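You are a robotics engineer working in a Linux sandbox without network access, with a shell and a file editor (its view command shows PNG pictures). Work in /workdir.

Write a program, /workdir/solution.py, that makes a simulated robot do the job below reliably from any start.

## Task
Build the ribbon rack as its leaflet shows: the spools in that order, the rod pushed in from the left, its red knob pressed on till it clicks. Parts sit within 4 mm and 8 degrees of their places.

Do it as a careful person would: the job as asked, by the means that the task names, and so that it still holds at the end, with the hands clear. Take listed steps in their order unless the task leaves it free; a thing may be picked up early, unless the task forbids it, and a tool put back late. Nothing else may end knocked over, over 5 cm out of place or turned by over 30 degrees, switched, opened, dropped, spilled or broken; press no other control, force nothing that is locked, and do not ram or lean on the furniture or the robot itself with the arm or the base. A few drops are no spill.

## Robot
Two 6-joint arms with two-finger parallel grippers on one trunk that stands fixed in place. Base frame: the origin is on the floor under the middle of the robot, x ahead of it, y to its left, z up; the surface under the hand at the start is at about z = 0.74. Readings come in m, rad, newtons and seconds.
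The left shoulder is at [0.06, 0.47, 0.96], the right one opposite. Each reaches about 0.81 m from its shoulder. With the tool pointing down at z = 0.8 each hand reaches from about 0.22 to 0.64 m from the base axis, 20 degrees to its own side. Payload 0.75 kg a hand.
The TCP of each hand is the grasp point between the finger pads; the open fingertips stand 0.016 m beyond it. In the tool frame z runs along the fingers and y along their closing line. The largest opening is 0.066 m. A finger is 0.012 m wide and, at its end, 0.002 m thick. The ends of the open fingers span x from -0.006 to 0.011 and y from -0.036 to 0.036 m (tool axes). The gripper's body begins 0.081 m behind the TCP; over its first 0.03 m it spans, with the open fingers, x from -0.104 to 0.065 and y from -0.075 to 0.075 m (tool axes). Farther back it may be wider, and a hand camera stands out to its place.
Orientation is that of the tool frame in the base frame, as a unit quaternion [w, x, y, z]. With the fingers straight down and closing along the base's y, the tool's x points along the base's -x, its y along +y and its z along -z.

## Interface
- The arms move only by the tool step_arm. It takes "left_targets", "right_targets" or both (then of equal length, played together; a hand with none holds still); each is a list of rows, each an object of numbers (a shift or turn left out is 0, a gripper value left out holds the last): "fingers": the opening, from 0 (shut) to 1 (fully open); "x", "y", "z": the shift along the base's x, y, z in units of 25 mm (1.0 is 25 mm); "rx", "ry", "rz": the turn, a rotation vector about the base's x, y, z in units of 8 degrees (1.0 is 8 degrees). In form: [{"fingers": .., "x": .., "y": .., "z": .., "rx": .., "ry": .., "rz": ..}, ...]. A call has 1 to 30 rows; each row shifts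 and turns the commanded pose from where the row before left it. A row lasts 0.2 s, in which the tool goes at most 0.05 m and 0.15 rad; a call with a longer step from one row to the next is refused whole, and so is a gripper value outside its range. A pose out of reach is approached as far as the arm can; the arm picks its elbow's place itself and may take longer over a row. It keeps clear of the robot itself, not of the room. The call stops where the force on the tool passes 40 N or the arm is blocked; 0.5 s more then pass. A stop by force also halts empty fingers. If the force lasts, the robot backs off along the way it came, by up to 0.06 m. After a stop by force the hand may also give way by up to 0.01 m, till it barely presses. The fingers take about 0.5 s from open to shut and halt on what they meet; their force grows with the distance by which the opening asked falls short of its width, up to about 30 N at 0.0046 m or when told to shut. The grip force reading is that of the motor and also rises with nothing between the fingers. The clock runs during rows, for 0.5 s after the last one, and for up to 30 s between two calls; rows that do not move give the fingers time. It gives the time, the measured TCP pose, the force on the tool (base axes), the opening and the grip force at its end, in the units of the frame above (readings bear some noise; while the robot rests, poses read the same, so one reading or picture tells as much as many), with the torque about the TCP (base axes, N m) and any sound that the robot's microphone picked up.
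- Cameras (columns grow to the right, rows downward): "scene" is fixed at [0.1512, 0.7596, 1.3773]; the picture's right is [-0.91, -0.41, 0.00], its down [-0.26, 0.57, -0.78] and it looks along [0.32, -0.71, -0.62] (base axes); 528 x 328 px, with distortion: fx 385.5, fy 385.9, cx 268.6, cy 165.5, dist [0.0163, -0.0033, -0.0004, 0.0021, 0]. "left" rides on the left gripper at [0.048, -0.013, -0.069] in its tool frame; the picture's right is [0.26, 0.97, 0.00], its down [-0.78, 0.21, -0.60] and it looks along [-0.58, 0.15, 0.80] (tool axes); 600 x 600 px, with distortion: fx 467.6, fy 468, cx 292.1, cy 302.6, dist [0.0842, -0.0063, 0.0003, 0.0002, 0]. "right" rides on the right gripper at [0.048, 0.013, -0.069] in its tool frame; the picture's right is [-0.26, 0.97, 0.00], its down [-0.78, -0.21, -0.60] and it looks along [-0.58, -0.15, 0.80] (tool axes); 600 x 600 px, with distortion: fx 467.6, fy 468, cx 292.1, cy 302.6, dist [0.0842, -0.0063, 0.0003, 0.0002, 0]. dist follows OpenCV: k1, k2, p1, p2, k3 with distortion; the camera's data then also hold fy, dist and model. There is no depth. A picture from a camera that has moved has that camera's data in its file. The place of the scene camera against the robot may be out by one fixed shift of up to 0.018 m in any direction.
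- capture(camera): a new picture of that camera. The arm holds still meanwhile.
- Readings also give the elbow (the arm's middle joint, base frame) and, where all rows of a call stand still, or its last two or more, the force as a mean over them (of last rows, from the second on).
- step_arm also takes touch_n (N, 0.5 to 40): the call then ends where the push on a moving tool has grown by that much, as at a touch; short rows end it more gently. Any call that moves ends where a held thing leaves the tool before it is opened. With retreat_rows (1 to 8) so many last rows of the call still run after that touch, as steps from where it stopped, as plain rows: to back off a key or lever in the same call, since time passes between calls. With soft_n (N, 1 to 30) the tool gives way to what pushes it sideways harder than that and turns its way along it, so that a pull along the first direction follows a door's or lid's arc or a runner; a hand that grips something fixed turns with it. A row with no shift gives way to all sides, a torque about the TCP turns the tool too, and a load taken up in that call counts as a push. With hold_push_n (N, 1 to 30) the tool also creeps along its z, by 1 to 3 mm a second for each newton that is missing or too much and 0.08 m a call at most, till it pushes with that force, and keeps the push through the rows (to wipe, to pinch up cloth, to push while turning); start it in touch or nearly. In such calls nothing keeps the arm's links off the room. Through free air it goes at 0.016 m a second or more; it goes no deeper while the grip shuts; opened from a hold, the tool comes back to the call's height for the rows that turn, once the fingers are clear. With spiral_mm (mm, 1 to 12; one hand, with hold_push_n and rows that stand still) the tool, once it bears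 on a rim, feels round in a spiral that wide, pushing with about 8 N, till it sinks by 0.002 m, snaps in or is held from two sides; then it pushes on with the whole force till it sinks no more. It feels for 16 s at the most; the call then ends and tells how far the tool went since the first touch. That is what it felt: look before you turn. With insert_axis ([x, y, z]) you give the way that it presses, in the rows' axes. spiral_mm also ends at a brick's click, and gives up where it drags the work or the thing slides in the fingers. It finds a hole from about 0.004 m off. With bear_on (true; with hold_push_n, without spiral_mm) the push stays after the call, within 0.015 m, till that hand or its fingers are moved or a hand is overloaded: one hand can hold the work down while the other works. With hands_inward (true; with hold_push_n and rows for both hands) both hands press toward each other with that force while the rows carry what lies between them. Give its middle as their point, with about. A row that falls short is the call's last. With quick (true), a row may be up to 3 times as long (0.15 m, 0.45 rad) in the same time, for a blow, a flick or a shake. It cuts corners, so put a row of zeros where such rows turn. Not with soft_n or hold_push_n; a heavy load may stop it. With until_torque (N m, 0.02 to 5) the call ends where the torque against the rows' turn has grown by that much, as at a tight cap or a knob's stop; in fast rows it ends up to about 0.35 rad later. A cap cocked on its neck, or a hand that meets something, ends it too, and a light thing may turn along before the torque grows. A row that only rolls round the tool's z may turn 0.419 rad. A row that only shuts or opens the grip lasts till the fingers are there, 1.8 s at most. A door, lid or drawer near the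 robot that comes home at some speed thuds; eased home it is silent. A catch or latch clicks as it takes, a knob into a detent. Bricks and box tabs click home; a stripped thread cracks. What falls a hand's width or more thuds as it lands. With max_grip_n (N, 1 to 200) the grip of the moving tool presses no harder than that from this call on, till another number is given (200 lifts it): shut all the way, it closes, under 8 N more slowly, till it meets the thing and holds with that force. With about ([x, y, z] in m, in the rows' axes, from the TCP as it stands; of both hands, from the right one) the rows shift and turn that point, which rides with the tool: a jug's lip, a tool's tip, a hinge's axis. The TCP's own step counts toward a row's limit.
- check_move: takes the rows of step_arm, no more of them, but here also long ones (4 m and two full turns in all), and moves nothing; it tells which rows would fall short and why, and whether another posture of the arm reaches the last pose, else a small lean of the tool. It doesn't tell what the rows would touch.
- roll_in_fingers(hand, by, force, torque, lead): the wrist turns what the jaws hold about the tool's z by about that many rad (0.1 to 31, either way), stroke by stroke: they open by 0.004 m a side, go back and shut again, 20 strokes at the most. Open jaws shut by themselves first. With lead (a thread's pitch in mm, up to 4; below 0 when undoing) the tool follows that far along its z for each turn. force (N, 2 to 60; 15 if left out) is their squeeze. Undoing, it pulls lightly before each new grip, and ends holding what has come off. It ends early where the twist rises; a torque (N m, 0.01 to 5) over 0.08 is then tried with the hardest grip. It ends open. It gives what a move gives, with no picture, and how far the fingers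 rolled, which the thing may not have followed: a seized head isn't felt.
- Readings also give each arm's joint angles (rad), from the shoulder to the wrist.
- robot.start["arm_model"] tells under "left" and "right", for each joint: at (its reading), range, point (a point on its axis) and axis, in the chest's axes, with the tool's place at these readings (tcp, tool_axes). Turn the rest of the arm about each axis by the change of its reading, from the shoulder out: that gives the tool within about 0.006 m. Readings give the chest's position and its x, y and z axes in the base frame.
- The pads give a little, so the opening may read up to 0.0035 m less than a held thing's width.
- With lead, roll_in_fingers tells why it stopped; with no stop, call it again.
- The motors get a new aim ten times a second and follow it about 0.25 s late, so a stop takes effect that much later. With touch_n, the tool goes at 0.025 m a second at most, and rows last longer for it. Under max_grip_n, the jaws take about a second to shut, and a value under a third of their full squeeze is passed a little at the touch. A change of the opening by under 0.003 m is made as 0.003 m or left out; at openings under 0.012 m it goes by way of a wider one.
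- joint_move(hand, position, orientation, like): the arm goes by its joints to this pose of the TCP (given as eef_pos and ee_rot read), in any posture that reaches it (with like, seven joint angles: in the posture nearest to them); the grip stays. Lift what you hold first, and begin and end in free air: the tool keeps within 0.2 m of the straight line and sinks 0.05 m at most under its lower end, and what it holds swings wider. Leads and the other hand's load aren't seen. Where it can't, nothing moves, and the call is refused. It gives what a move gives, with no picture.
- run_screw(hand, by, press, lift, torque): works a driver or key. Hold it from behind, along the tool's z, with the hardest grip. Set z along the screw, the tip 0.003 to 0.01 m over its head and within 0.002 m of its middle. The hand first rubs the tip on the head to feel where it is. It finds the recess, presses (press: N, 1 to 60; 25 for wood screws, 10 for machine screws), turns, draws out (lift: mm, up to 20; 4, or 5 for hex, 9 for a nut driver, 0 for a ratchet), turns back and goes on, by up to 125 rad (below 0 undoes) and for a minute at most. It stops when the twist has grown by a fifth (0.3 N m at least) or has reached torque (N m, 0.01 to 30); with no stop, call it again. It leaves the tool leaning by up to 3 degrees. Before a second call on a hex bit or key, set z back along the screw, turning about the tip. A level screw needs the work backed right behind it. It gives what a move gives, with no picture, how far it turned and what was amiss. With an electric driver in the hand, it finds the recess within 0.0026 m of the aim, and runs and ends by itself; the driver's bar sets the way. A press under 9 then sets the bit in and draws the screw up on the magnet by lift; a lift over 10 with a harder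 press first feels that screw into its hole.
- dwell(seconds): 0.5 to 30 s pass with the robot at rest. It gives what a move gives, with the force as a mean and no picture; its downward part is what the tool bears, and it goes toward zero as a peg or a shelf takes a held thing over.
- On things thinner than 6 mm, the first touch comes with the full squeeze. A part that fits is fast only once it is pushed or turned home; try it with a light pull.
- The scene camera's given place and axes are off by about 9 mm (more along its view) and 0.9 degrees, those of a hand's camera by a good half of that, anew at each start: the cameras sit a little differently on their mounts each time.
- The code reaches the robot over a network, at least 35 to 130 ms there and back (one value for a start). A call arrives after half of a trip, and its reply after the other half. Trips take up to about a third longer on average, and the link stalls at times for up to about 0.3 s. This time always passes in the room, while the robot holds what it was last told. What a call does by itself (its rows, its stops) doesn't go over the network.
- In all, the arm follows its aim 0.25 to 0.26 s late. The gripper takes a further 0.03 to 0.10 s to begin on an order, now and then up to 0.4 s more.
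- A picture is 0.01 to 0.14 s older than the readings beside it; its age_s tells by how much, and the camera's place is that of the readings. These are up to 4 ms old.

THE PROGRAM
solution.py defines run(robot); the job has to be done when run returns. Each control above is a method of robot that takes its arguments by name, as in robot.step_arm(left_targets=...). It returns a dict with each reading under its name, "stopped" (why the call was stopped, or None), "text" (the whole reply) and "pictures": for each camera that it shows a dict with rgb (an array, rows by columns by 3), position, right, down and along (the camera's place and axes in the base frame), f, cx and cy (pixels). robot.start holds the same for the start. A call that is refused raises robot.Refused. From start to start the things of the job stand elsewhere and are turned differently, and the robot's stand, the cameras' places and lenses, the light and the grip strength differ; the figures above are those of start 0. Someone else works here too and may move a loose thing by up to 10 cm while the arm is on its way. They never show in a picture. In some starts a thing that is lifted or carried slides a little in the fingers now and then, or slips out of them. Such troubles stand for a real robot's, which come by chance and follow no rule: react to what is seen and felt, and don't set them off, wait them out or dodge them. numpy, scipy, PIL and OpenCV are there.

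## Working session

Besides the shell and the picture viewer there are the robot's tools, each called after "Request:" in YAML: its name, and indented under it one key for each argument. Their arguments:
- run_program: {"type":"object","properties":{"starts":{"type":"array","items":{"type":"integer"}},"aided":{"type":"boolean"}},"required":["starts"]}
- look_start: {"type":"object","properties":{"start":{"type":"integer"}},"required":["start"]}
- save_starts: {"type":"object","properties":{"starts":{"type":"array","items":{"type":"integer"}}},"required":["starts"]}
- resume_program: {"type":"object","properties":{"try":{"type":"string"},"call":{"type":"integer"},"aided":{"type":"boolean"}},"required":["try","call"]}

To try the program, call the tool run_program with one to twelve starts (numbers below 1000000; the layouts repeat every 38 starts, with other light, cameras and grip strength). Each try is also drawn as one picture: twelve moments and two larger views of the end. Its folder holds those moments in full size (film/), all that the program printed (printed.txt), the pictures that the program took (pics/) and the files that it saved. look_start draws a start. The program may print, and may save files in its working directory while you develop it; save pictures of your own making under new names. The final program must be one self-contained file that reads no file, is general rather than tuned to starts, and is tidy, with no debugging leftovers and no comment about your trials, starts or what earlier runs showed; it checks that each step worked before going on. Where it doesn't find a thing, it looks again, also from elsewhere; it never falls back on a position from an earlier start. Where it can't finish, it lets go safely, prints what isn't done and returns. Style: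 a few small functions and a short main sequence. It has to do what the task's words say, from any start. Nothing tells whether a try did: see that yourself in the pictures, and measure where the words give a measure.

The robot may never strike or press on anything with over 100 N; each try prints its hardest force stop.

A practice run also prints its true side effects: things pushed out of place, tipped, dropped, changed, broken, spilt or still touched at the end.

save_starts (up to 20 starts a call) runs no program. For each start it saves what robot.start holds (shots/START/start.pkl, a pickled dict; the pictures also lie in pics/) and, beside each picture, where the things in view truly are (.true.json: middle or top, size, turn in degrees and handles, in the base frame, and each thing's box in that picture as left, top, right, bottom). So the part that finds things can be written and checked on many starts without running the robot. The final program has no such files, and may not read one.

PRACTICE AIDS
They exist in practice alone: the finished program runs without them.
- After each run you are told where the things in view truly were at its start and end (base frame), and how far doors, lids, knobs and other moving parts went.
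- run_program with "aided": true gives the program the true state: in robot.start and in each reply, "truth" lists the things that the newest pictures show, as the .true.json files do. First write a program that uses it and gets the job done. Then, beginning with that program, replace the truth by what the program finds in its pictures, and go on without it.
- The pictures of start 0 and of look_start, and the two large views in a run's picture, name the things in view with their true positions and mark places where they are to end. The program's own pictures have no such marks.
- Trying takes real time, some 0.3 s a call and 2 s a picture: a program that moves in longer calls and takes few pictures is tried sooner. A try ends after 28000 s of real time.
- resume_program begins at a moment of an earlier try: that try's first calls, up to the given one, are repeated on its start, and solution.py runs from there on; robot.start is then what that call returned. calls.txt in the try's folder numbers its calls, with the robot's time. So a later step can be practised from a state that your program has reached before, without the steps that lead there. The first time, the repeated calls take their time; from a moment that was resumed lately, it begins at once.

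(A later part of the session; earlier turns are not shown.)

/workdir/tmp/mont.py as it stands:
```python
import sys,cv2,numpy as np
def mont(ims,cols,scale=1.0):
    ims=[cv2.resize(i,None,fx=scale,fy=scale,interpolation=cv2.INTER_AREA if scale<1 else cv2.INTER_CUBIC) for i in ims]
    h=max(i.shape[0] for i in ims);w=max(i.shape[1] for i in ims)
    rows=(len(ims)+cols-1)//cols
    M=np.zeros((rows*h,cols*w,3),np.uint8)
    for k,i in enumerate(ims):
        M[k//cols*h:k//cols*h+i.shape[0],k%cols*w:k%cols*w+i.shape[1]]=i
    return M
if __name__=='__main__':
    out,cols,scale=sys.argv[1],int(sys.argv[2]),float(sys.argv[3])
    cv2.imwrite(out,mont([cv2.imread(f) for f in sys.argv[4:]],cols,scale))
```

View /workdir/tmp/a.png

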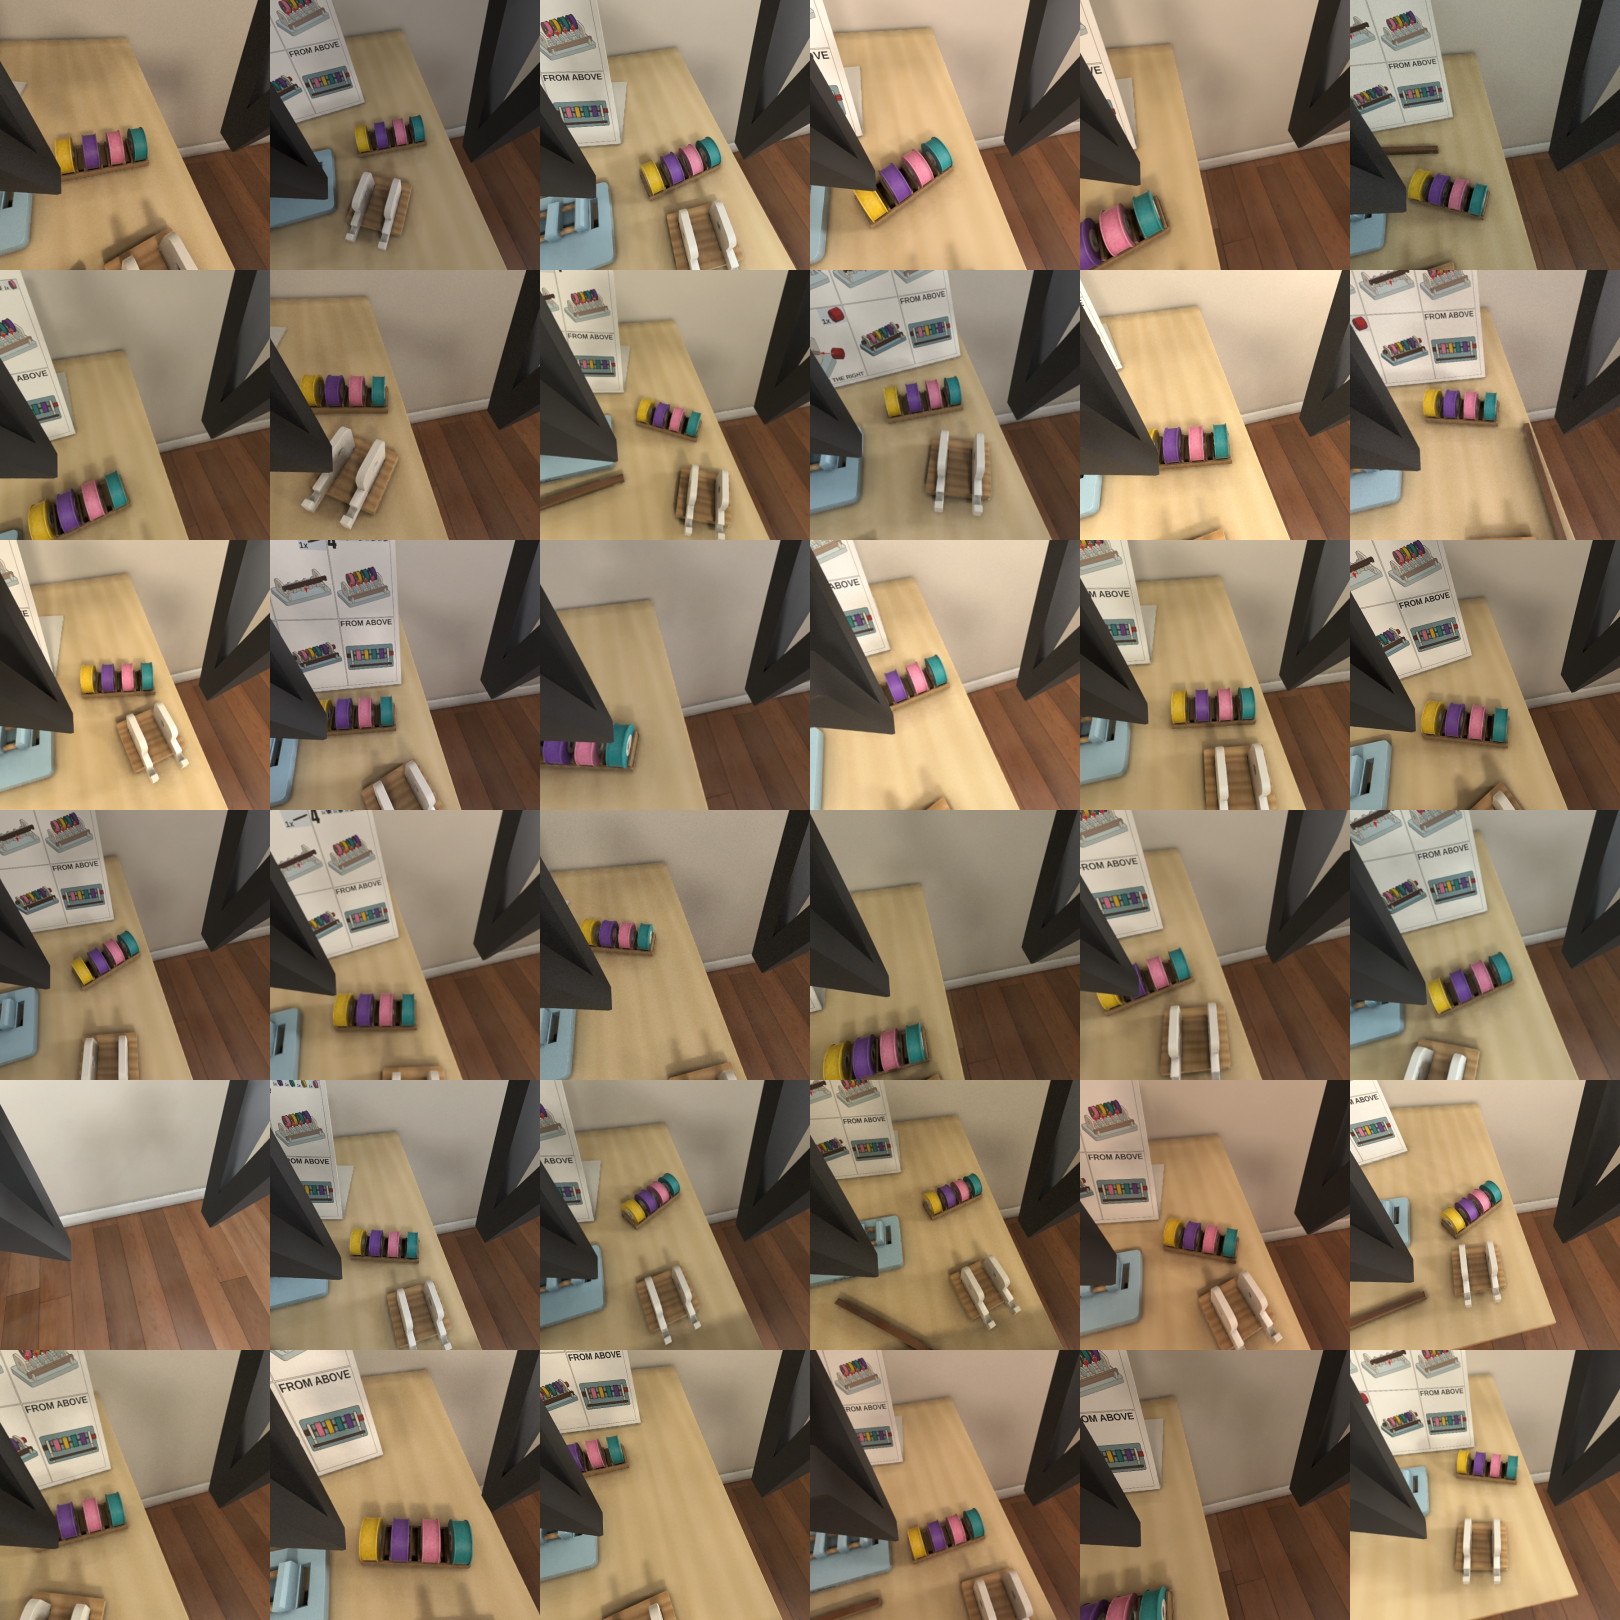

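```bash
cd /workdir; cat > tmp/xlib.py <<'E'
import numpy as np, pickle, time
from scipy.spatial.transform import Rotation as Rot
DOWN=np.array([[-1.,0,0],[0,1,0],[0,0,-1]])
def quatR(q): return Rot.from_quat([q[1],q[2],q[3],q[0]]).as_matrix()
def Rq(R):
    q=Rot.from_matrix(R).as_quat(); return [float(q[3]),float(q[0]),float(q[1]),float(q[2])]
def rz(d): return Rot.from_euler('z',d,degrees=True).as_matrix()
def ry(d): return Rot.from_euler('y',d,degrees=True).as_matrix()
def rx(d): return Rot.from_euler('x',d,degrees=True).as_matrix()
class X:
    def __init__(s,robot):
        s.r=robot; s.last=robot.start; s.log=[]
        s.cmd={h:s.pose(h) for h in ('left','right')}
    def pose(s,h): return np.array(s.last[h+'_eef_pos']),quatR(s.last[h+'_ee_rot'])
    def go(s,h,p,R=None,fingers=None,step=0.03,extra=0,verbose=True,**kw):
        p0,R0=s.cmd[h]
        R=R0 if R is None else R
        d=np.array(p)-p0; w=Rot.from_matrix(R@R0.T).as_rotvec()
        n=int(max(1,np.ceil(np.linalg.norm(d)/step),np.ceil(np.linalg.norm(w)/0.14)))
        row=dict(zip('x y z rx ry rz'.split(),[float(v) for v in np.r_[d/n/0.025,w/n/np.radians(8)]]))
        if fingers is not None: row['fingers']=fingers
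        rows=[row]*n+[{}]*extra
        for i in range(0,len(rows),30):
            t=time.time()
            s.last=s.r.step_arm(**{h+'_targets':rows[i:i+30]},**kw)
        s.cmd[h]=(np.array(p,float),R)
        q,Q=s.pose(h)
        if verbose: print(h,'cmd',np.round(p,4),'err mm',np.round((q-p)*1e3,1),'rot err',np.round(np.degrees(Rot.from_matrix(Q@R.T).as_rotvec()),2),'F',s.last[h+'_force'],'stop',s.last['stopped'],'pics',list(s.last.get('pictures',{})),'clock',s.last['clock'],'real %.1f'%(time.time()-t))
        return s.last
    def cap(s,c,tag=''):
        r=s.r.capture(camera=c)
        s.log.append((tag,c,r))
        return r
    def save(s): pickle.dump(s.log,open('log.pkl','wb'))
E
cat tmp/xlib.py - > solution.py <<'E'
def run(robot):
    x=X(robot)
    r=x.go('right',[0.40,-0.2,1.0],ry(-30)@DOWN)
    print(r['text']); print({k:v for k,v in r.items() if k not in('text','pictures')})
    r=x.cap('right'); print(r['text']); print(r.keys())
    x.go('right',[0.40,-0.2,1.0])
    x.go('right',[0.40,-0.2,1.0])
    for p in ([0.52,-0.26,0.97],[0.52,-0.16,0.97],[0.52,-0.06,0.97],[0.50,-0.06,0.88],[0.50,-0.16,0.88],[0.50,-0.26,0.88]):
        if p[1]==-0.16 and p[2]>0.9: x.go('left',[0.3,0.3,1.05])
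        x.go('right',p,rz(12)@ry(-30)@DOWN)
        x.cap('right')
    x.save()
E
```

```text
(no output)
```

Request:
run_program:
  starts: [1]
  aided: true

```text
start 1: the program ran to its end; ended at 16 s after 17 calls; force stops 0; side effects: none; picture: runs/004_start1/film.png
truly, at the start (base frame, m): end plate middle [0.345, -0.294, 0.779], turned -78.0 degrees; end plate middle [0.355, -0.341, 0.779], turned -78.0 degrees; measuring bar middle [0.341, -0.069, 0.749], turned 61.0 degrees; ribbon spool middle [0.485, -0.316, 0.771], turned -180.0 degrees; ribbon spool middle [0.485, -0.244, 0.771], turned -180.0 degrees; ribbon spool middle [0.486, -0.352, 0.771], turned -180.0 degrees; ribbon spool middle [0.485, -0.28, 0.771], turned -180.0 degrees; ribbon rod middle [0.303, 0.163, 0.748], turned 103.0 degrees; rod knob middle [0.496, 0.127, 0.751], turned 135.0 degrees; slotted holder middle [0.368, -0.314, 0.75], turned -78.0 degrees; card reel holder middle [0.485, -0.298, 0.751], turned -90.0 degrees; ribbon rack base middle [0.493, -0.055, 0.762], turned -90.0 degrees; ribbon rack leaflet middle [0.695, -0.159, 0.873], turned -91.0 degrees; spool pin middle [0.385, 0.34, 0.781], turned 0.0 degrees; spool pin middle [0.385, 0.38, 0.781], turned 0.0 degrees
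truly, at the end (base frame, m): end plate middle [0.345, -0.294, 0.779], turned -78.0 degrees; end plate middle [0.355, -0.341, 0.779], turned -78.0 degrees; measuring bar middle [0.341, -0.069, 0.749], turned 61.0 degrees; ribbon spool middle [0.485, -0.316, 0.771], turned -180.0 degrees; ribbon spool middle [0.485, -0.244, 0.771], turned -180.0 degrees; ribbon spool middle [0.486, -0.352, 0.771], turned -180.0 degrees; ribbon spool middle [0.485, -0.28, 0.771], turned -180.0 degrees; ribbon rod middle [0.303, 0.163, 0.748], turned 103.0 degrees; rod knob middle [0.496, 0.127, 0.751], turned 135.0 degrees; card reel holder middle [0.485, -0.298, 0.751], turned -90.0 degrees; slotted holder middle [0.368, -0.314, 0.75], turned -78.0 degrees; ribbon rack leaflet middle [0.695, -0.159, 0.873], turned -91.0 degrees; ribbon rack base middle [0.493, -0.055, 0.762], turned -90.0 degrees; spool pin middle [0.385, 0.34, 0.781], turned 0.0 degrees; spool pin middle [0.385, 0.38, 0.781], turned 0.0 degrees; pin holder middle [0.385, 0.38, 0.751], turned -90.0 degrees
0, 'foot_top_z': [0.744, 0.797]}, {'name': 'ribbon rod', 'centre': [0.303, 0.163, 0.748], 'size': [0.022, 0.022, 0.21], 'yaw': 103.0, 'tilt': 92, 'foot_top_z': [0.733, 0.763]}, {'name': 'rod knob', 'centre': [0.496, 0.127, 0.751], 'size': [0.022, 0.022, 0.02], 'yaw': 135.0, 'tilt': 90, 'foot_top_z': [0.74, 0.762]}, {'name': 'slotted holder', 'centre': [0.368, -0.314, 0.75], 'size': [0.09, 0.08, 0.02], 'yaw': -78.0, 'tilt': 0, 'foot_top_z': [0.74, 0.76]}, {'name': 'card reel holder', 'centre': [0.485, -0.298, 0.751], 'size': [0.14, 0.05, 0.022], 'yaw': -90.0, 'tilt': 0, 'foot_top_z': [0.74, 0.762]}, {'name': 'ribbon rack base', 'centre': [0.493, -0.055, 0.762], 'size': [0.216, 0.116, 0.044], 'yaw': -90.0, 'tilt': 0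, 'foot_top_z': [0.74, 0.784]}, {'name': 'ribbon rack leaflet', 'centre': [0.695, -0.159, 0.873], 'size': [0.42, 0.193, 0.265], 'yaw': -91.0, 'tilt': 0, 'foot_top_z': [0.74, 1.005]}, {'name': 'spool pin', 'centre': [0.385, 0.34, 0.781], 'size': [0.008, 0.008, 0.075], 'yaw': 0.0, 'tilt': 0, 'foot_top_z': [0.744, 0.819]}, {'name': 'spool pin', 'centre': [0.385, 0.38, 0.781], 'size': [0.008, 0.008, 0.075], 'yaw': 0.0, 'tilt': 0, 'foot_top_z': [0.744, 0.819]}]}
taken
dict_keys(['stopped', 'text', 'taken', 'truth', 'pictures'])
right cmd [ 0.4 -0.2  1. ] err mm [-1.  -3.6 -1.6] rot err [-0.31 -0.13  0.27] F [-2.6, -5.3, -1.3] stop None pics [] clock 2.6 real 0.6
right cmd [ 0.4 -0.2  1. ] err mm [-1.  -3.5 -1.6] rot err [-0.31 -0.13  0.27] F [-2.7, -4.2, -0.6] stop None pics [] clock 3.5 real 0.6
right cmd [ 0.52 -0.26  0.97] err mm [-4.6 -2.9 -4.6] rot err [-0.26  0.25 -0.05] F [-6.6, -2.8, -0.7] stop None pics [] clock 5.1 real 1.2
left cmd [0.3  0.3  1.05] err mm [ 0.7 -3.4  2.9] rot err [-0.57  0.23  0.23] F [4.9, -4.3, 3.1] stop None pics [] clock 7.7 real 2.1
right cmd [ 0.52 -0.16  0.97] err mm [-1.9 -3.3 -4.8] rot err [-0.23  0.48  0.2 ] F [-6.1, -5.9, -0.7] stop None pics [] clock 9.1 real 1.2
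right cmd [ 0.52 -0.06  0.97] err mm [-0.2 -3.6 -6. ] rot err [-0.48  0.48  0.24] F [-7.9, -9.5, -1.4] stop None pics [] clock 10.7 real 1.1
right cmd [ 0.5  -0.06  0.88] err mm [ 2.8 -3.4 -0.6] rot err [ 0.05  0.06 -0.22] F [1.1, 0.6, 2.6] stop None pics [] clock 12.3 real 0.9
right cmd [ 0.5  -0.16  0.88] err mm [ -2.4  -0.6 -11.8] rot err [-0.65  0.83 -0.15] F [6.5, 6.2, -3.6] stop None pics [] clock 13.9 real 1.1
right cmd [ 0.5  -0.26  0.88] err mm [-1.8 -0.7 -7.3] rot err [-0.32  0.86 -0.06] F [6.7, 4.4, -1.7] stop None pics [] clock 15.5 real 1.3
```

```bash
cd /workdir; ls runs/004_start1 runs/004_start1/*/; cut -c1-400 runs/004_start1/printed.txt | head -40; cat runs/004_start1/calls.txt | cut -c1-200 | head; python - <<'E'
import cv2,sys,glob
sys.path.insert(0,'tmp')
from mont import mont
fs=sorted(glob.glob('runs/004_start1/pics/*right.png'))
print(fs)
ims=[cv2.imread(f)[::-1,::-1] for f in fs[-6:]]
cv2.imwrite('tmp/a.png',mont(ims,3,1))
E
```

```text
runs/004_start1:
calls.txt
film
film.png
log.pkl
pics
printed.txt
solution.py

runs/004_start1/film/:
00_0s.png
01_0s.png
02_5s.png
03_5s.png
04_5s.png
05_5s.png
06_11s.png
07_11s.png
08_11s.png
09_11s.png
10_16s.png
11_16s.png

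runs/004_start1/pics/:
000_left.json
000_left.png
000_right.json
000_right.png
000_scene.json
000_scene.png
002_right.json
002_right.png
007_right.json
007_right.png
010_right.json
010_right.png
013_right.json
013_right.png
015_right.json
015_right.png
017_right.json
017_right.png
019_right.json
019_right.png
right cmd [ 0.4 -0.2  1. ] err mm [-2.1 -3.8 -1.7] rot err [-0.28  0.2   0.16] F [-2.5, -3.5, 0.1] stop None pics [] clock 1.6 real 1.3
clock: 1.6
left_eef_pos: [0.2838, 0.0585, 1.0677]
left_ee_rot: [-0.004, 0.002, 1.0, 0.011]
left_force: [1.0, -2.0, 1.7]
left_ft_torque: [0.01, 0.1, -0.02]
left_opening: 0.066
left_grasp_force: 0.1
left_joint angles: [1.073, 0.429, 0.0, 0.941, -0.002, 1.794, 1.068]
left_elbow: [0.146, 0.313, 1.2079]
right_eef_pos: [0.3979, -0.2038, 0.9983]
right_ee_rot: [0.257, -0.002, 0.966, -0.002]
right_force: [-2.5, -3.5, 0.1]
right_ft_torque: [-0.02, 0.14, 0.0]
right_opening: 0.066
right_grasp_force: 0.1
right_joint angles: [0.841, 0.037, 0.0, 1.824, -0.466, 0.972, 1.042]
right_elbow: [0.1071, -0.417, 1.2581]
right joints allow a turn about the tool's z of: [1.92, -4.014]
chest position: [0.0001, 0.0, 0.96]
chest axes: [[1.0, 0.0, 0.0], [0.0, 1.0, 0.0], [0.0, 0.0, 1.0]]
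{'stopped': None, 'clock': 1.6, 'left_eef_pos': [0.2838, 0.0585, 1.0677], 'left_ee_rot': [-0.004, 0.002, 1.0, 0.011], 'left_force': [1.0, -2.0, 1.7], 'left_ft_torque': [0.01, 0.1, -0.02], 'left_opening': 0.066, 'left_grasp_force': 0.1, 'left_joint angles': [1.073, 0.429, 0.0, 0.941, -0.002, 1.794, 1.068], 'left_elbow': [0.146, 0.313, 1.2079], 'right_eef_pos': [0.3979, -0.2038, 0.9983], 'right_ee_r
taken
dict_keys(['stopped', 'text', 'taken', 'truth', 'pictures'])
right cmd [ 0.4 -0.2  1. ] err mm [-1.  -3.6 -1.6] rot err [-0.31 -0.13  0.27] F [-2.6, -5.3, -1.3] stop None pics [] clock 2.6 real 0.6
right cmd [ 0.4 -0.2  1. ] err mm [-1.  -3.5 -1.6] rot err [-0.31 -0.13  0.27] F [-2.7, -4.2, -0.6] stop None pics [] clock 3.5 real 0.6
right cmd [ 0.52 -0.26  0.97] err mm [-4.6 -2.9 -4.6] rot err [-0.26  0.25 -0.05] F [-6.6, -2.8, -0.7] stop None pics [] clock 5.1 real 1.2
left cmd [0.3  0.3  1.05] err mm [ 0.7 -3.4  2.9] rot err [-0.57  0.23  0.23] F [4.9, -4.3, 3.1] stop None pics [] clock 7.7 real 2.1
right cmd [ 0.52 -0.16  0.97] err mm [-1.9 -3.3 -4.8] rot err [-0.23  0.48  0.2 ] F [-6.1, -5.9, -0.7] stop None pics [] clock 9.1 real 1.2
right cmd [ 0.52 -0.06  0.97] err mm [-0.2 -3.6 -6. ] rot err [-0.48  0.48  0.24] F [-7.9, -9.5, -1.4] stop None pics [] clock 10.7 real 1.1
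right cmd [ 0.5  -0.06  0.88] err mm [ 2.8 -3.4 -0.6] rot err [ 0.05  0.06 -0.22] F [1.1, 0.6, 2.6] stop None pics [] clock 12.3 real 0.9
right cmd [ 0.5  -0.16  0.88] err mm [ -2.4  -0.6 -11.8] rot err [-0.65  0.83 -0.15] F [6.5, 6.2, -3.6] stop None pics [] clock 13.9 real 1.1
right cmd [ 0.5  -0.26  0.88] err mm [-1.8 -0.7 -7.3] rot err [-0.32  0.86 -0.06] F [6.7, 4.4, -1.7] stop None pics [] clock 15.5 real 1.3
1 1.6 s step_arm
2 1.7 s capture
3 2.6 s step_arm
4 3.5 s step_arm
5 5.1 s step_arm
6 5.2 s capture
7 7.7 s step_arm
8 9.1 s step_arm
9 9.3 s capture
10 10.7 s step_arm
['runs/004_start1/pics/000_right.png', 'runs/004_start1/pics/002_right.png', 'runs/004_start1/pics/007_right.png', 'runs/004_start1/pics/010_right.png', 'runs/004_start1/pics/013_right.png', 'runs/004_start1/pics/015_right.png', 'runs/004_start1/pics/017_right.png', 'runs/004_start1/pics/019_right.png']
```

View /workdir/tmp/a.png

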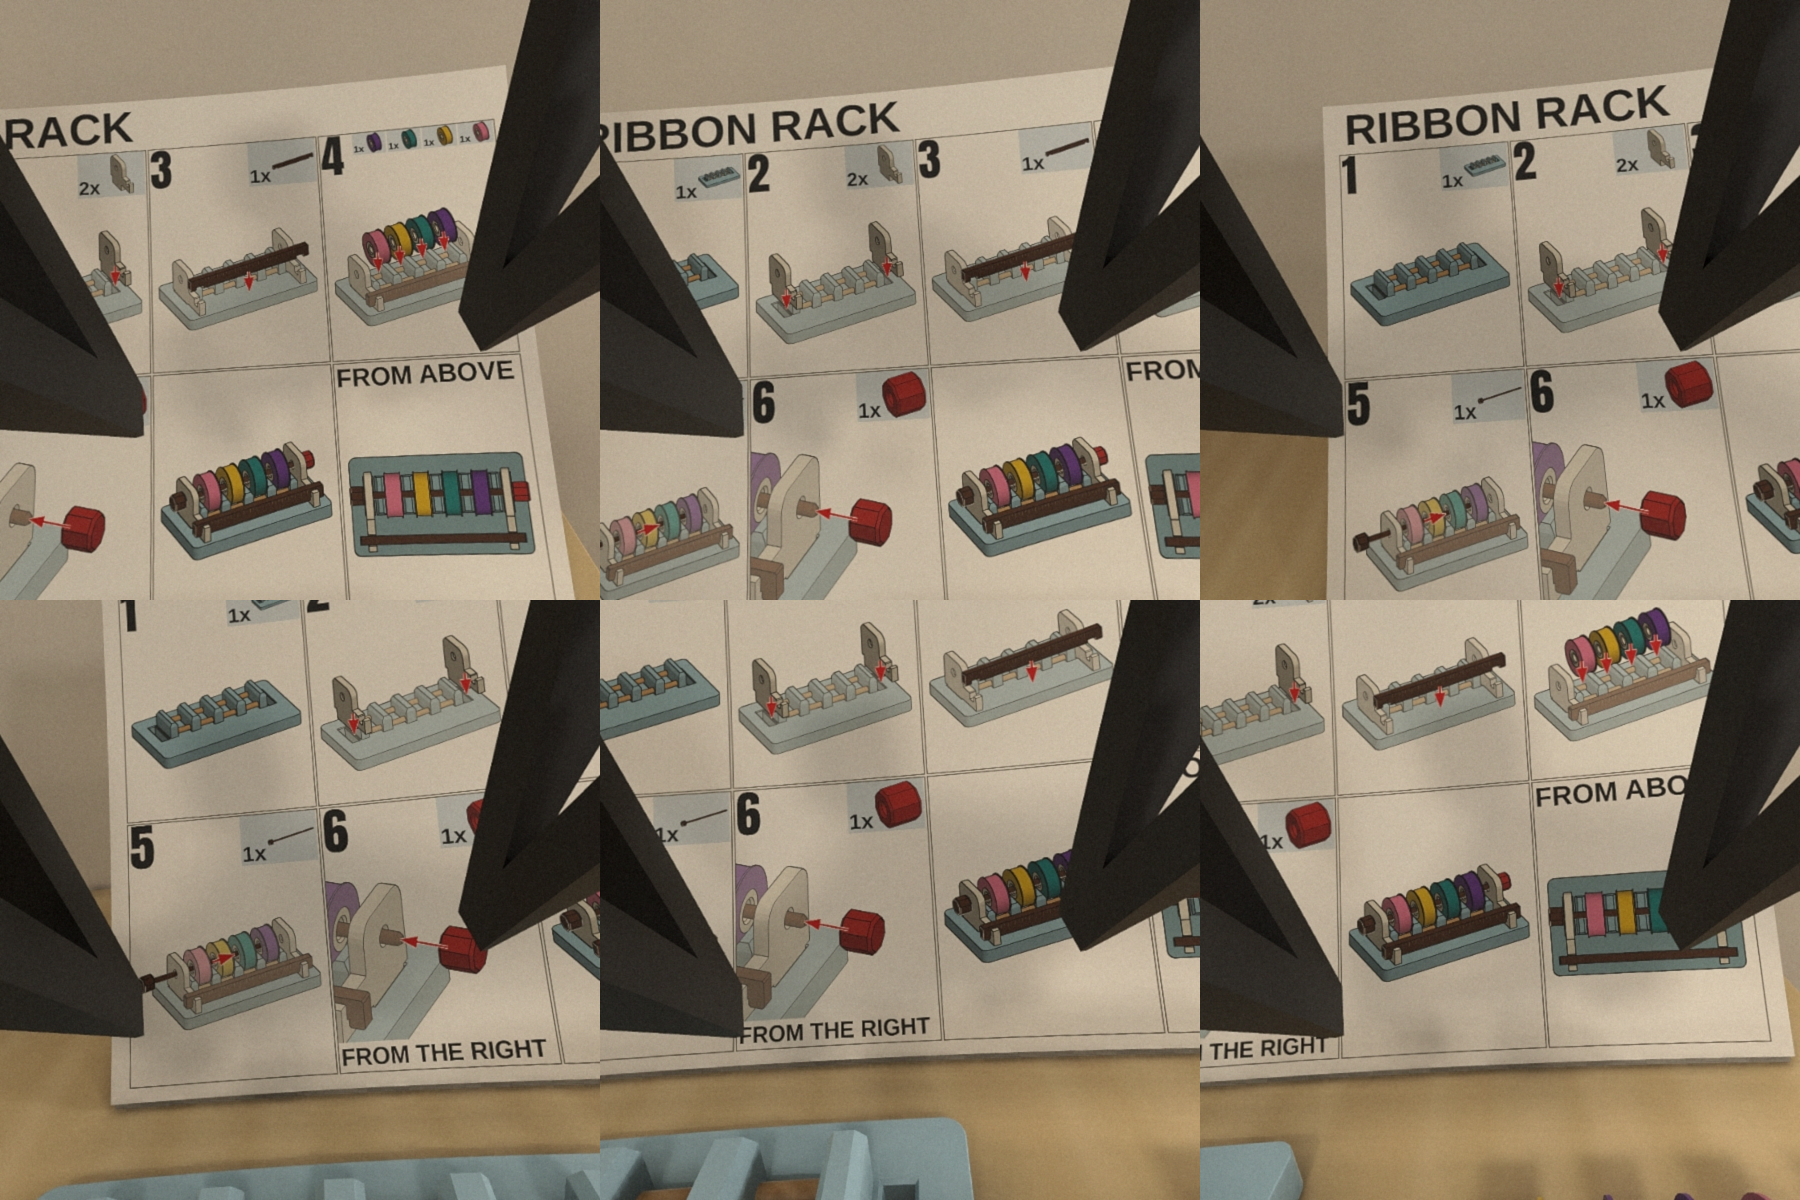

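```bash
cd /workdir; python - <<'E'
import cv2,sys,glob
sys.path.insert(0,'tmp')
from mont import mont
g=lambda n:cv2.imread(f'runs/004_start1/pics/{n:03d}_right.png')[::-1,::-1]
a=g(17);b=g(19);c=g(7);d=g(15)
ims=[a[0:170,130:330],a[0:170,320:520],b[0:170,320:520],b[220:390,140:340],c[420:590,340:540],a[240:410,130:330]]
cv2.imwrite('tmp/a.png',mont(ims,3,3))
E
```

```text
(no output)
```

View /workdir/tmp/a.png

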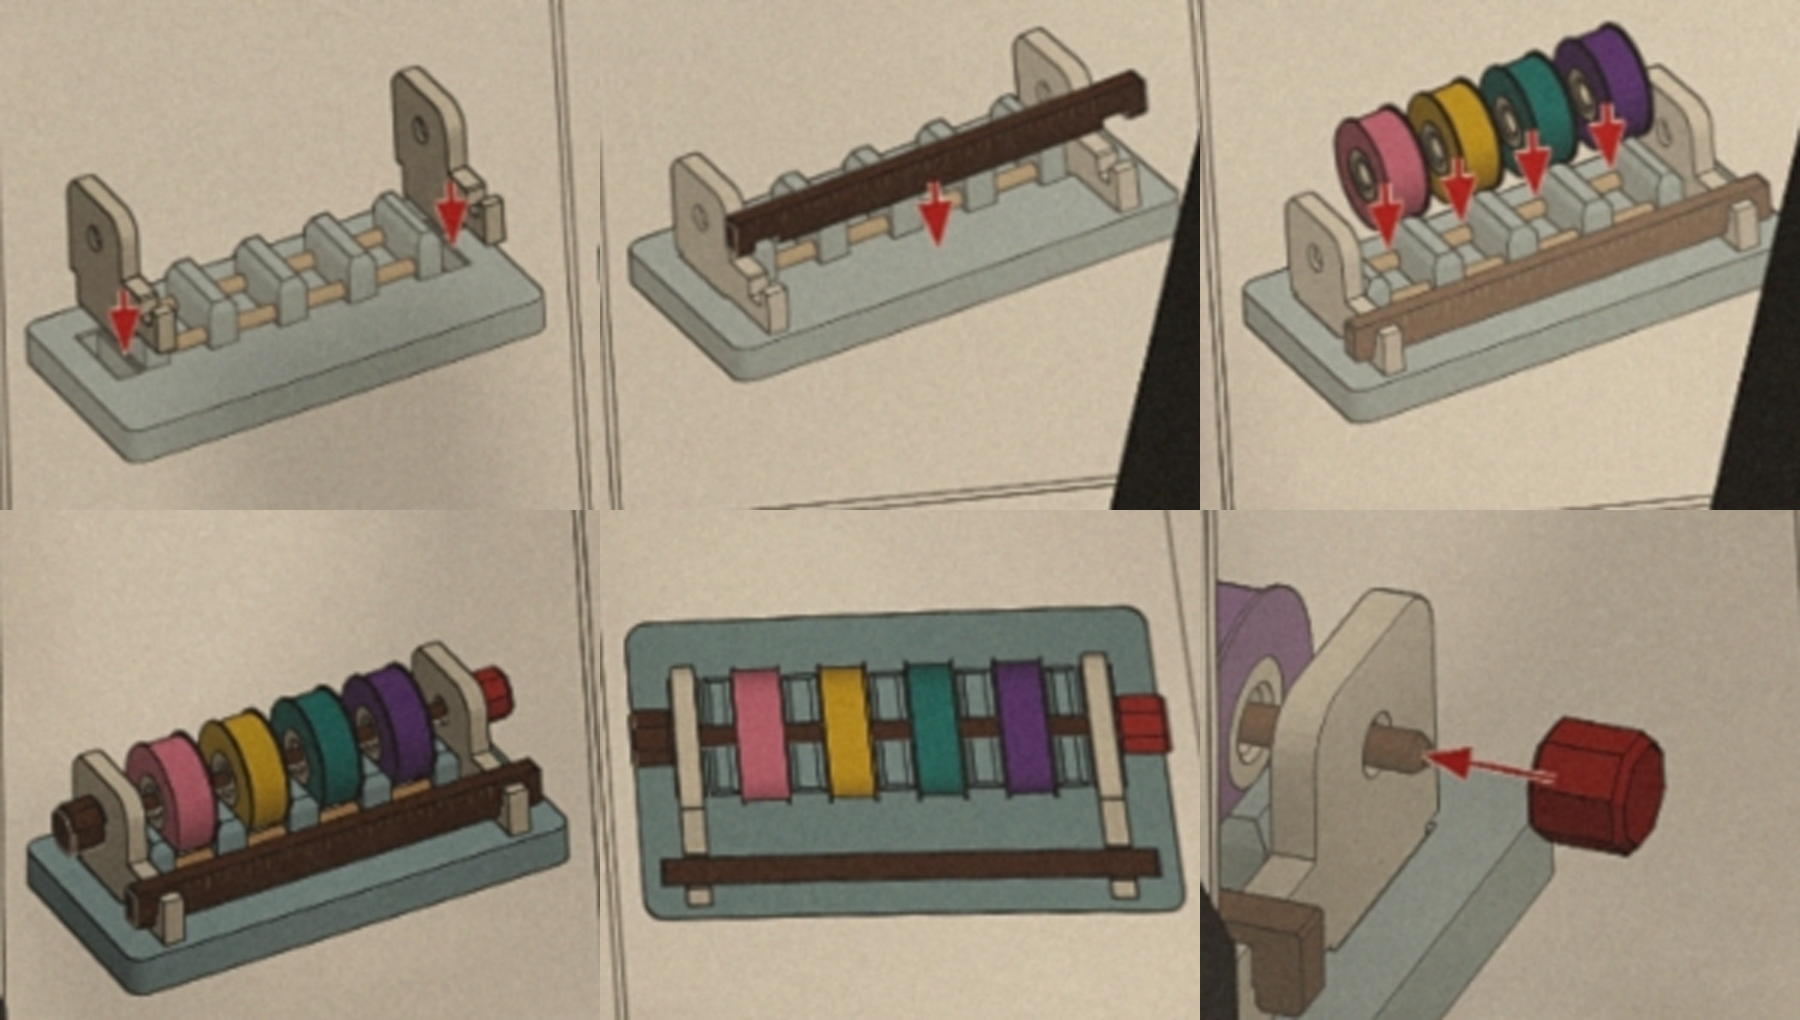

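```bash
cd /workdir; cat >> tmp/xlib.py <<'E'
CAMP={'left':np.array([0.048,-0.013,-0.069]),'right':np.array([0.048,0.013,-0.069])}
def look(x,h,target,dist,yaw=0,pitch=0,roll=0,tag='',zmin=0.835,ang=24):
    R=rz(yaw)@ry(-pitch)@rx(roll)@DOWN
    sg=1 if h=='left' else -1
    d=np.array([-np.sin(np.radians(ang)),sg*0.10,np.cos(np.radians(ang))]); d/=np.linalg.norm(d)
    p=np.array(target)-R@(CAMP[h]+dist*d)
    while p[2]<zmin:
        dist+=0.005; p=np.array(target)-R@(CAMP[h]+dist*d)
    r=x.go(h,p,R)
    x.cap(h,tag)
    x.log[-1]=x.log[-1]+(r,)
E
cat tmp/xlib.py - > solution.py <<'E'
def run(robot):
    x=X(robot)
    x.go('left',[0.3,0.3,1.05])
    B=np.array([0.493,-0.055,0.765])
    look(x,'right',B,0.26,tag='base')
    look(x,'right',B,0.26,pitch=-20,yaw=15,tag='base')
    look(x,'right',B,0.24,pitch=25,yaw=15,tag='base')
    look(x,'right',B+[0,-0.08,0],0.15,pitch=-20,yaw=10,tag='base')
    look(x,'right',B+[0,-0.08,0],0.15,pitch=10,yaw=10,tag='base')
    look(x,'right',B+[0,-0.08,0],0.15,pitch=20,yaw=80,tag='base')
    look(x,'right',B+[0,-0.08,0],0.18,pitch=40,yaw=90,tag='base',zmin=0.82)
    look(x,'right',B+[0,0.0,0],0.15,pitch=0,yaw=90,tag='base')
    look(x,'right',B+[0,0.08,0],0.15,pitch=-10,yaw=30,tag='base')
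    Bar=np.array([0.341,-0.069,0.749])
    look(x,'right',Bar,0.2,pitch=25,yaw=-15,tag='bar')
    look(x,'right',Bar+[-0.04,-0.07,0],0.13,pitch=35,yaw=-5,tag='bar',zmin=0.79)
    x.go('right',[0.35,-0.1,0.92],rz(60)@DOWN)
    look(x,'right',Bar,0.2,pitch=25,yaw=140,tag='bar')
    x.go('right',[0.35,-0.1,0.95],rz(60)@DOWN)
    S=np.array([0.355,-0.31,0.78])
    look(x,'right',S,0.2,pitch=0,yaw=10,tag='plate',zmin=0.86)
    look(x,'right',S,0.2,pitch=-20,yaw=10,tag='plate',zmin=0.86)
    look(x,'right',S,0.2,pitch=20,yaw=-40,tag='plate',zmin=0.86)
    look(x,'right',S,0.17,pitch=40,yaw=-78,tag='plate',zmin=0.83)
    x.go('right',[0.35,-0.25,0.95],rz(0)@DOWN)
    look(x,'right',S,0.17,pitch=20,yaw=90,tag='plate',zmin=0.86)
    P=np.array([0.485,-0.298,0.77])
    look(x,'right',P,0.17,pitch=0,yaw=0,tag='spool',zmin=0.86)
    look(x,'right',P+[0,0.05,0],0.14,pitch=30,yaw=-70,tag='spool',zmin=0.83)
    x.go('right',[0.35,-0.3,0.98],rz(0)@DOWN)
    K=np.array([0.496,0.127,0.751])
    for yaw in (0,45,-45,-110):
        look(x,'left',K,0.13,pitch=20,yaw=yaw,tag='knob',zmin=0.785)
    x.go('left',[0.40,0.2,0.92],rz(0)@DOWN)
    Rr=np.array([0.303,0.163,0.748])
    look(x,'left',Rr,0.22,pitch=0,yaw=0,tag='rod')
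    look(x,'left',Rr+[-0.02,0.09,0],0.13,pitch=0,yaw=-20,tag='rod',zmin=0.79)
    look(x,'left',Rr+[0.02,-0.09,0],0.13,pitch=0,yaw=-20,tag='rod',zmin=0.79)
    x.save()
E
```

```text
(no output)
```

Request:
run_program:
  starts: [1]

```text
start 1: the program ran to its end; ended at 76 s after 58 calls; force stops 0; side effects: none; picture: runs/005_start1/film.png
truly, at the start (base frame, m): end plate middle [0.345, -0.294, 0.779], turned -78.0 degrees; end plate middle [0.355, -0.341, 0.779], turned -78.0 degrees; measuring bar middle [0.341, -0.069, 0.749], turned 61.0 degrees; ribbon spool middle [0.485, -0.316, 0.771], turned -180.0 degrees; ribbon spool middle [0.485, -0.244, 0.771], turned -180.0 degrees; ribbon spool middle [0.486, -0.352, 0.771], turned -180.0 degrees; ribbon spool middle [0.485, -0.28, 0.771], turned -180.0 degrees; ribbon rod middle [0.303, 0.163, 0.748], turned 103.0 degrees; rod knob middle [0.496, 0.127, 0.751], turned 135.0 degrees; slotted holder middle [0.368, -0.314, 0.75], turned -78.0 degrees; card reel holder middle [0.485, -0.298, 0.751], turned -90.0 degrees; ribbon rack base middle [0.493, -0.055, 0.762], turned -90.0 degrees; ribbon rack leaflet middle [0.695, -0.159, 0.873], turned -91.0 degrees; spool pin middle [0.385, 0.34, 0.781], turned 0.0 degrees; spool pin middle [0.385, 0.38, 0.781], turned 0.0 degrees
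truly, at the end (base frame, m): end plate middle [0.345, -0.294, 0.779], turned -78.0 degrees; end plate middle [0.355, -0.341, 0.779], turned -78.0 degrees; measuring bar middle [0.341, -0.069, 0.749], turned 61.0 degrees; ribbon spool middle [0.486, -0.313, 0.771], turned 179.0 degrees; ribbon spool middle [0.488, -0.242, 0.771], turned 179.0 degrees; ribbon spool middle [0.485, -0.349, 0.771], turned 179.0 degrees; ribbon spool middle [0.486, -0.277, 0.771], turned 179.0 degrees; ribbon rod middle [0.303, 0.163, 0.748], turned 103.0 degrees; rod knob middle [0.496, 0.127, 0.751], turned 135.0 degrees; ribbon rack base middle [0.493, -0.055, 0.762], turned -90.0 degrees; spool pin middle [0.385, 0.34, 0.781], turned 0.0 degrees; slotted holder middle [0.368, -0.314, 0.75], turned -78.0 degrees; spool pin middle [0.385, 0.38, 0.781], turned 0.0 degrees; pin holder middle [0.385, 0.38, 0.751], turned -90.0 degrees; cone holder middle [0.495, 0.335, 0.76], turned 0.0 degrees; card reel holder middle [0.486, -0.295, 0.751], turned -91.0 degrees
 [] clock 32.3 real 2.2
right cmd [ 0.3214 -0.3089  0.8928] err mm [-35.4  95.8  33.6] rot err [ -3.94  -7.86 -18.59] F [4.4, 5.8, -0.4] stop None pics [] clock 34.5 real 1.8
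right cmd [ 0.3613 -0.3019  0.8973] err mm [-38.3  93.2  35.2] rot err [ -9.8   -9.45 -16.85] F [-4.6, -4.4, -1.0] stop None pics [] clock 35.9 real 1.0
right cmd [ 0.3062 -0.26    0.8747] err mm [-35.7  91.9  36. ] rot err [ -4.    -7.23 -19.55] F [-1.6, -5.7, -0.6] stop None pics [] clock 38.3 real 1.5
right cmd [ 0.3441 -0.2398  0.8321] err mm [-37.8  93.4  35.5] rot err [ -6.76 -10.1  -16.61] F [-3.9, -8.7, 0.5] stop None pics [] clock 40.3 real 1.2
right cmd [ 0.35 -0.25  0.95] err mm [-35.8  96.6  29.6] rot err [ -5.88  -7.37 -19.24] F [2.9, 5.8, -0.5] stop None pics [] clock 43.3 real 1.8
right cmd [ 0.3501 -0.3657  0.8604] err mm [-36.   96.9  41.1] rot err [  7.68   2.65 -19.73] F [0.1, 1.2, 3.0] stop None pics [] clock 46.3 real 2.1
right cmd [ 0.4622 -0.2936  0.8601] err mm [-38.2  90.9  34.2] rot err [ -4.96  -7.26 -19.36] F [-5.4, -5.3, 0.5] stop None pics [] clock 49.5 real 2.0
right cmd [ 0.4688 -0.1935  0.8307] err mm [-35.9  91.9  38. ] rot err [ -5.96  -7.19 -17.67] F [-7.5, -11.4, 4.8] stop None pics [] clock 52.3 real 2.1
right cmd [ 0.35 -0.3   0.98] err mm [-36.5  95.5  32.5] rot err [ -5.07  -7.14 -18.66] F [2.9, 5.8, 0.5] stop None pics [] clock 55.1 real 1.8
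left cmd [0.4748 0.1271 0.7956] err mm [-2.6  9.2  0.7] rot err [ 0.06  0.66 -0.34] F [-5.5, 7.3, 2.1] stop None pics [] clock 58.1 real 2.1
left cmd [0.481  0.1121 0.7956] err mm [-2.   7.7  0.1] rot err [ 0.86 -0.03 -0.84] F [-7.7, 9.6, 1.1] stop None pics [] clock 60.1 real 1.2
left cmd [0.4811 0.142  0.7956] err mm [-5.4  2.9 -8.1] rot err [ 0.19  2.1  -0.16] F [7.8, -5.3, -3.9] stop None pics [] clock 63.3 real 1.5
left cmd [0.5033 0.1469 0.7956] err mm [-7.4  1.   0.3] rot err [ 0.58  2.51 -0.07] F [-10.4, 5.6, 1.3] stop None pics [] clock 65.9 real 1.4
left cmd [0.4  0.2  0.92] err mm [ 0.8  2.6 -2.3] rot err [-0.34  0.8  -0.23] F [8.7, -4.7, -1.4] stop None pics [] clock 69.6 real 2.3
left cmd [0.262  0.1541 0.879 ] err mm [1.9 3.2 1.2] rot err [ 0.    0.57 -0.11] F [5.0, -5.9, -0.8] stop None pics [] clock 71.4 real 1.7
left cmd [0.2787 0.2546 0.7972] err mm [-1.4 -1.3 10.1] rot err [-1.21 -0.25  0.3 ] F [0.9, -1.6, 3.0] stop None pics [] clock 73.2 real 1.2
left cmd [0.3187 0.0746 0.7972] err mm [-4.3  8.1  1.5] rot err [-0.24  0.62  0.19] F [-3.7, 7.7, 1.4] stop None pics [] clock 75.3 real 1.2
```

```bash
cd /workdir; cut -c1-220 runs/005_start1/printed.txt | head -16; cat > tmp/show.py <<'E'
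import cv2,sys,pickle
sys.path.insert(0,'/workdir/tmp')
from mont import mont
L=pickle.load(open(sys.argv[1]+'/log.pkl','rb'))
idx=eval(sys.argv[2]); cols=int(sys.argv[3]); sc=float(sys.argv[4])
ims=[]
for i in idx:
    e=L[i]; im=e[2]['pictures'][e[1]]['rgb'][::-1,::-1,::-1].copy()
    cv2.putText(im,f'{i} {e[0]}',(5,25),0,0.8,(255,255,255),2)
    ims.append(im)
cv2.imwrite('/workdir/tmp/a.png',mont(ims,cols,sc))
E
python tmp/show.py runs/005_start1 "range(9)" 3 1
```

```text
left cmd [0.3  0.3  1.05] err mm [ 0.2 -2.5  5.2] rot err [-0.34  0.34  0.12] F [4.6, -4.6, 3.6] stop None pics [] clock 2.4 real 1.4
right cmd [ 0.4358 -0.0421  0.9323] err mm [ 0.2 -3.3 -5.2] rot err [-0.69  0.23  0.34] F [-9.0, -10.8, -1.8] stop None pics [] clock 5.0 real 1.8
right cmd [ 0.493  -0.0417  0.9418] err mm [-50.7  -1.3 -13.3] rot err [  1.68 -17.56 -13.14] F [-5.6, -5.7, -0.2] stop None pics [] clock 6.1 real 0.7
right cmd [ 0.3863 -0.0723  0.8794] err mm [-50.6  -3.6 -17.8] rot err [ 10.61 -14.71 -11.09] F [2.7, 6.8, -3.5] stop None pics [] clock 8.3 real 1.3
right cmd [ 0.5032 -0.1307  0.8376] err mm [-51.9  -5.2 -13. ] rot err [  0.19 -17.9  -13.07] F [-6.8, -6.3, 1.7] stop None pics [] clock 10.2 real 1.4
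right cmd [ 0.4632 -0.1373  0.8374] err mm [-51.1  -4.3 -18.4] rot err [  6.51 -16.03 -12.48] F [5.2, 5.4, -3.3] stop None pics [] clock 11.9 real 1.2
right cmd [ 0.4807 -0.1824  0.8383] err mm [-54.8  -1.5  -9.6] rot err [ 18.8    4.55 -11.55] F [-5.0, -2.0, 1.4] stop None pics [] clock 14.6 real 2.1
right cmd [ 0.4881 -0.2149  0.8215] err mm [-54.1  -0.5  -9.7] rot err [17.49 11.58 -8.45] F [-4.5, -0.9, 3.6] stop None pics [] clock 16.0 real 1.0
right cmd [ 0.4906 -0.0697  0.8369] err mm [-56.5  -2.2 -12.8] rot err [ 18.2    3.67 -12.89] F [-6.5, -5.4, 1.2] stop None pics [] clock 17.8 real 1.3
right cmd [0.49   0.0261 0.8384] err mm [-50.5  -5.2 -15.1] rot err [  8.36 -14.8  -13.  ] F [-7.9, -12.3, 1.2] stop None pics [] clock 20.3 real 1.9
right cmd [ 0.2679 -0.0423  0.8373] err mm [-36.9   0.1 -10.1] rot err [  1.78 -18.43  -8.89] F [1.9, 5.4, 0.9] stop None pics [] clock 22.7 real 1.6
right cmd [ 0.2607 -0.1345  0.7918] err mm [-29.9  92.   35.4] rot err [  5.77  -8.69 -18.39] F [2.9, 2.2, -0.4] stop None pics [] clock 23.7 real 0.6
right cmd [ 0.35 -0.1   0.92] err mm [-36.   91.8  31.2] rot err [  3.71  -7.58 -19.35] F [-4.9, -9.1, -1.6] stop None pics [] clock 26.5 real 2.0
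right cmd [ 0.396  -0.1241  0.8373] err mm [-39.4  92.1  31.9] rot err [  0.35   9.65 -19.54] F [-7.2, -6.7, 0.7] stop None pics [] clock 29.3 real 2.0
right cmd [ 0.35 -0.1   0.95] err mm [-34.8  92.2  31.1] rot err [  3.62  -6.96 -18.99] F [-4.1, -9.7, -2.0] stop None pics [] clock 32.3 real 2.2
right cmd [ 0.3214 -0.3089  0.8928] err mm [-35.4  95.8  33.6] rot err [ -3.94  -7.86 -18.59] F [4.4, 5.8, -0.4] stop None pics [] clock 34.5 real 1.8
```

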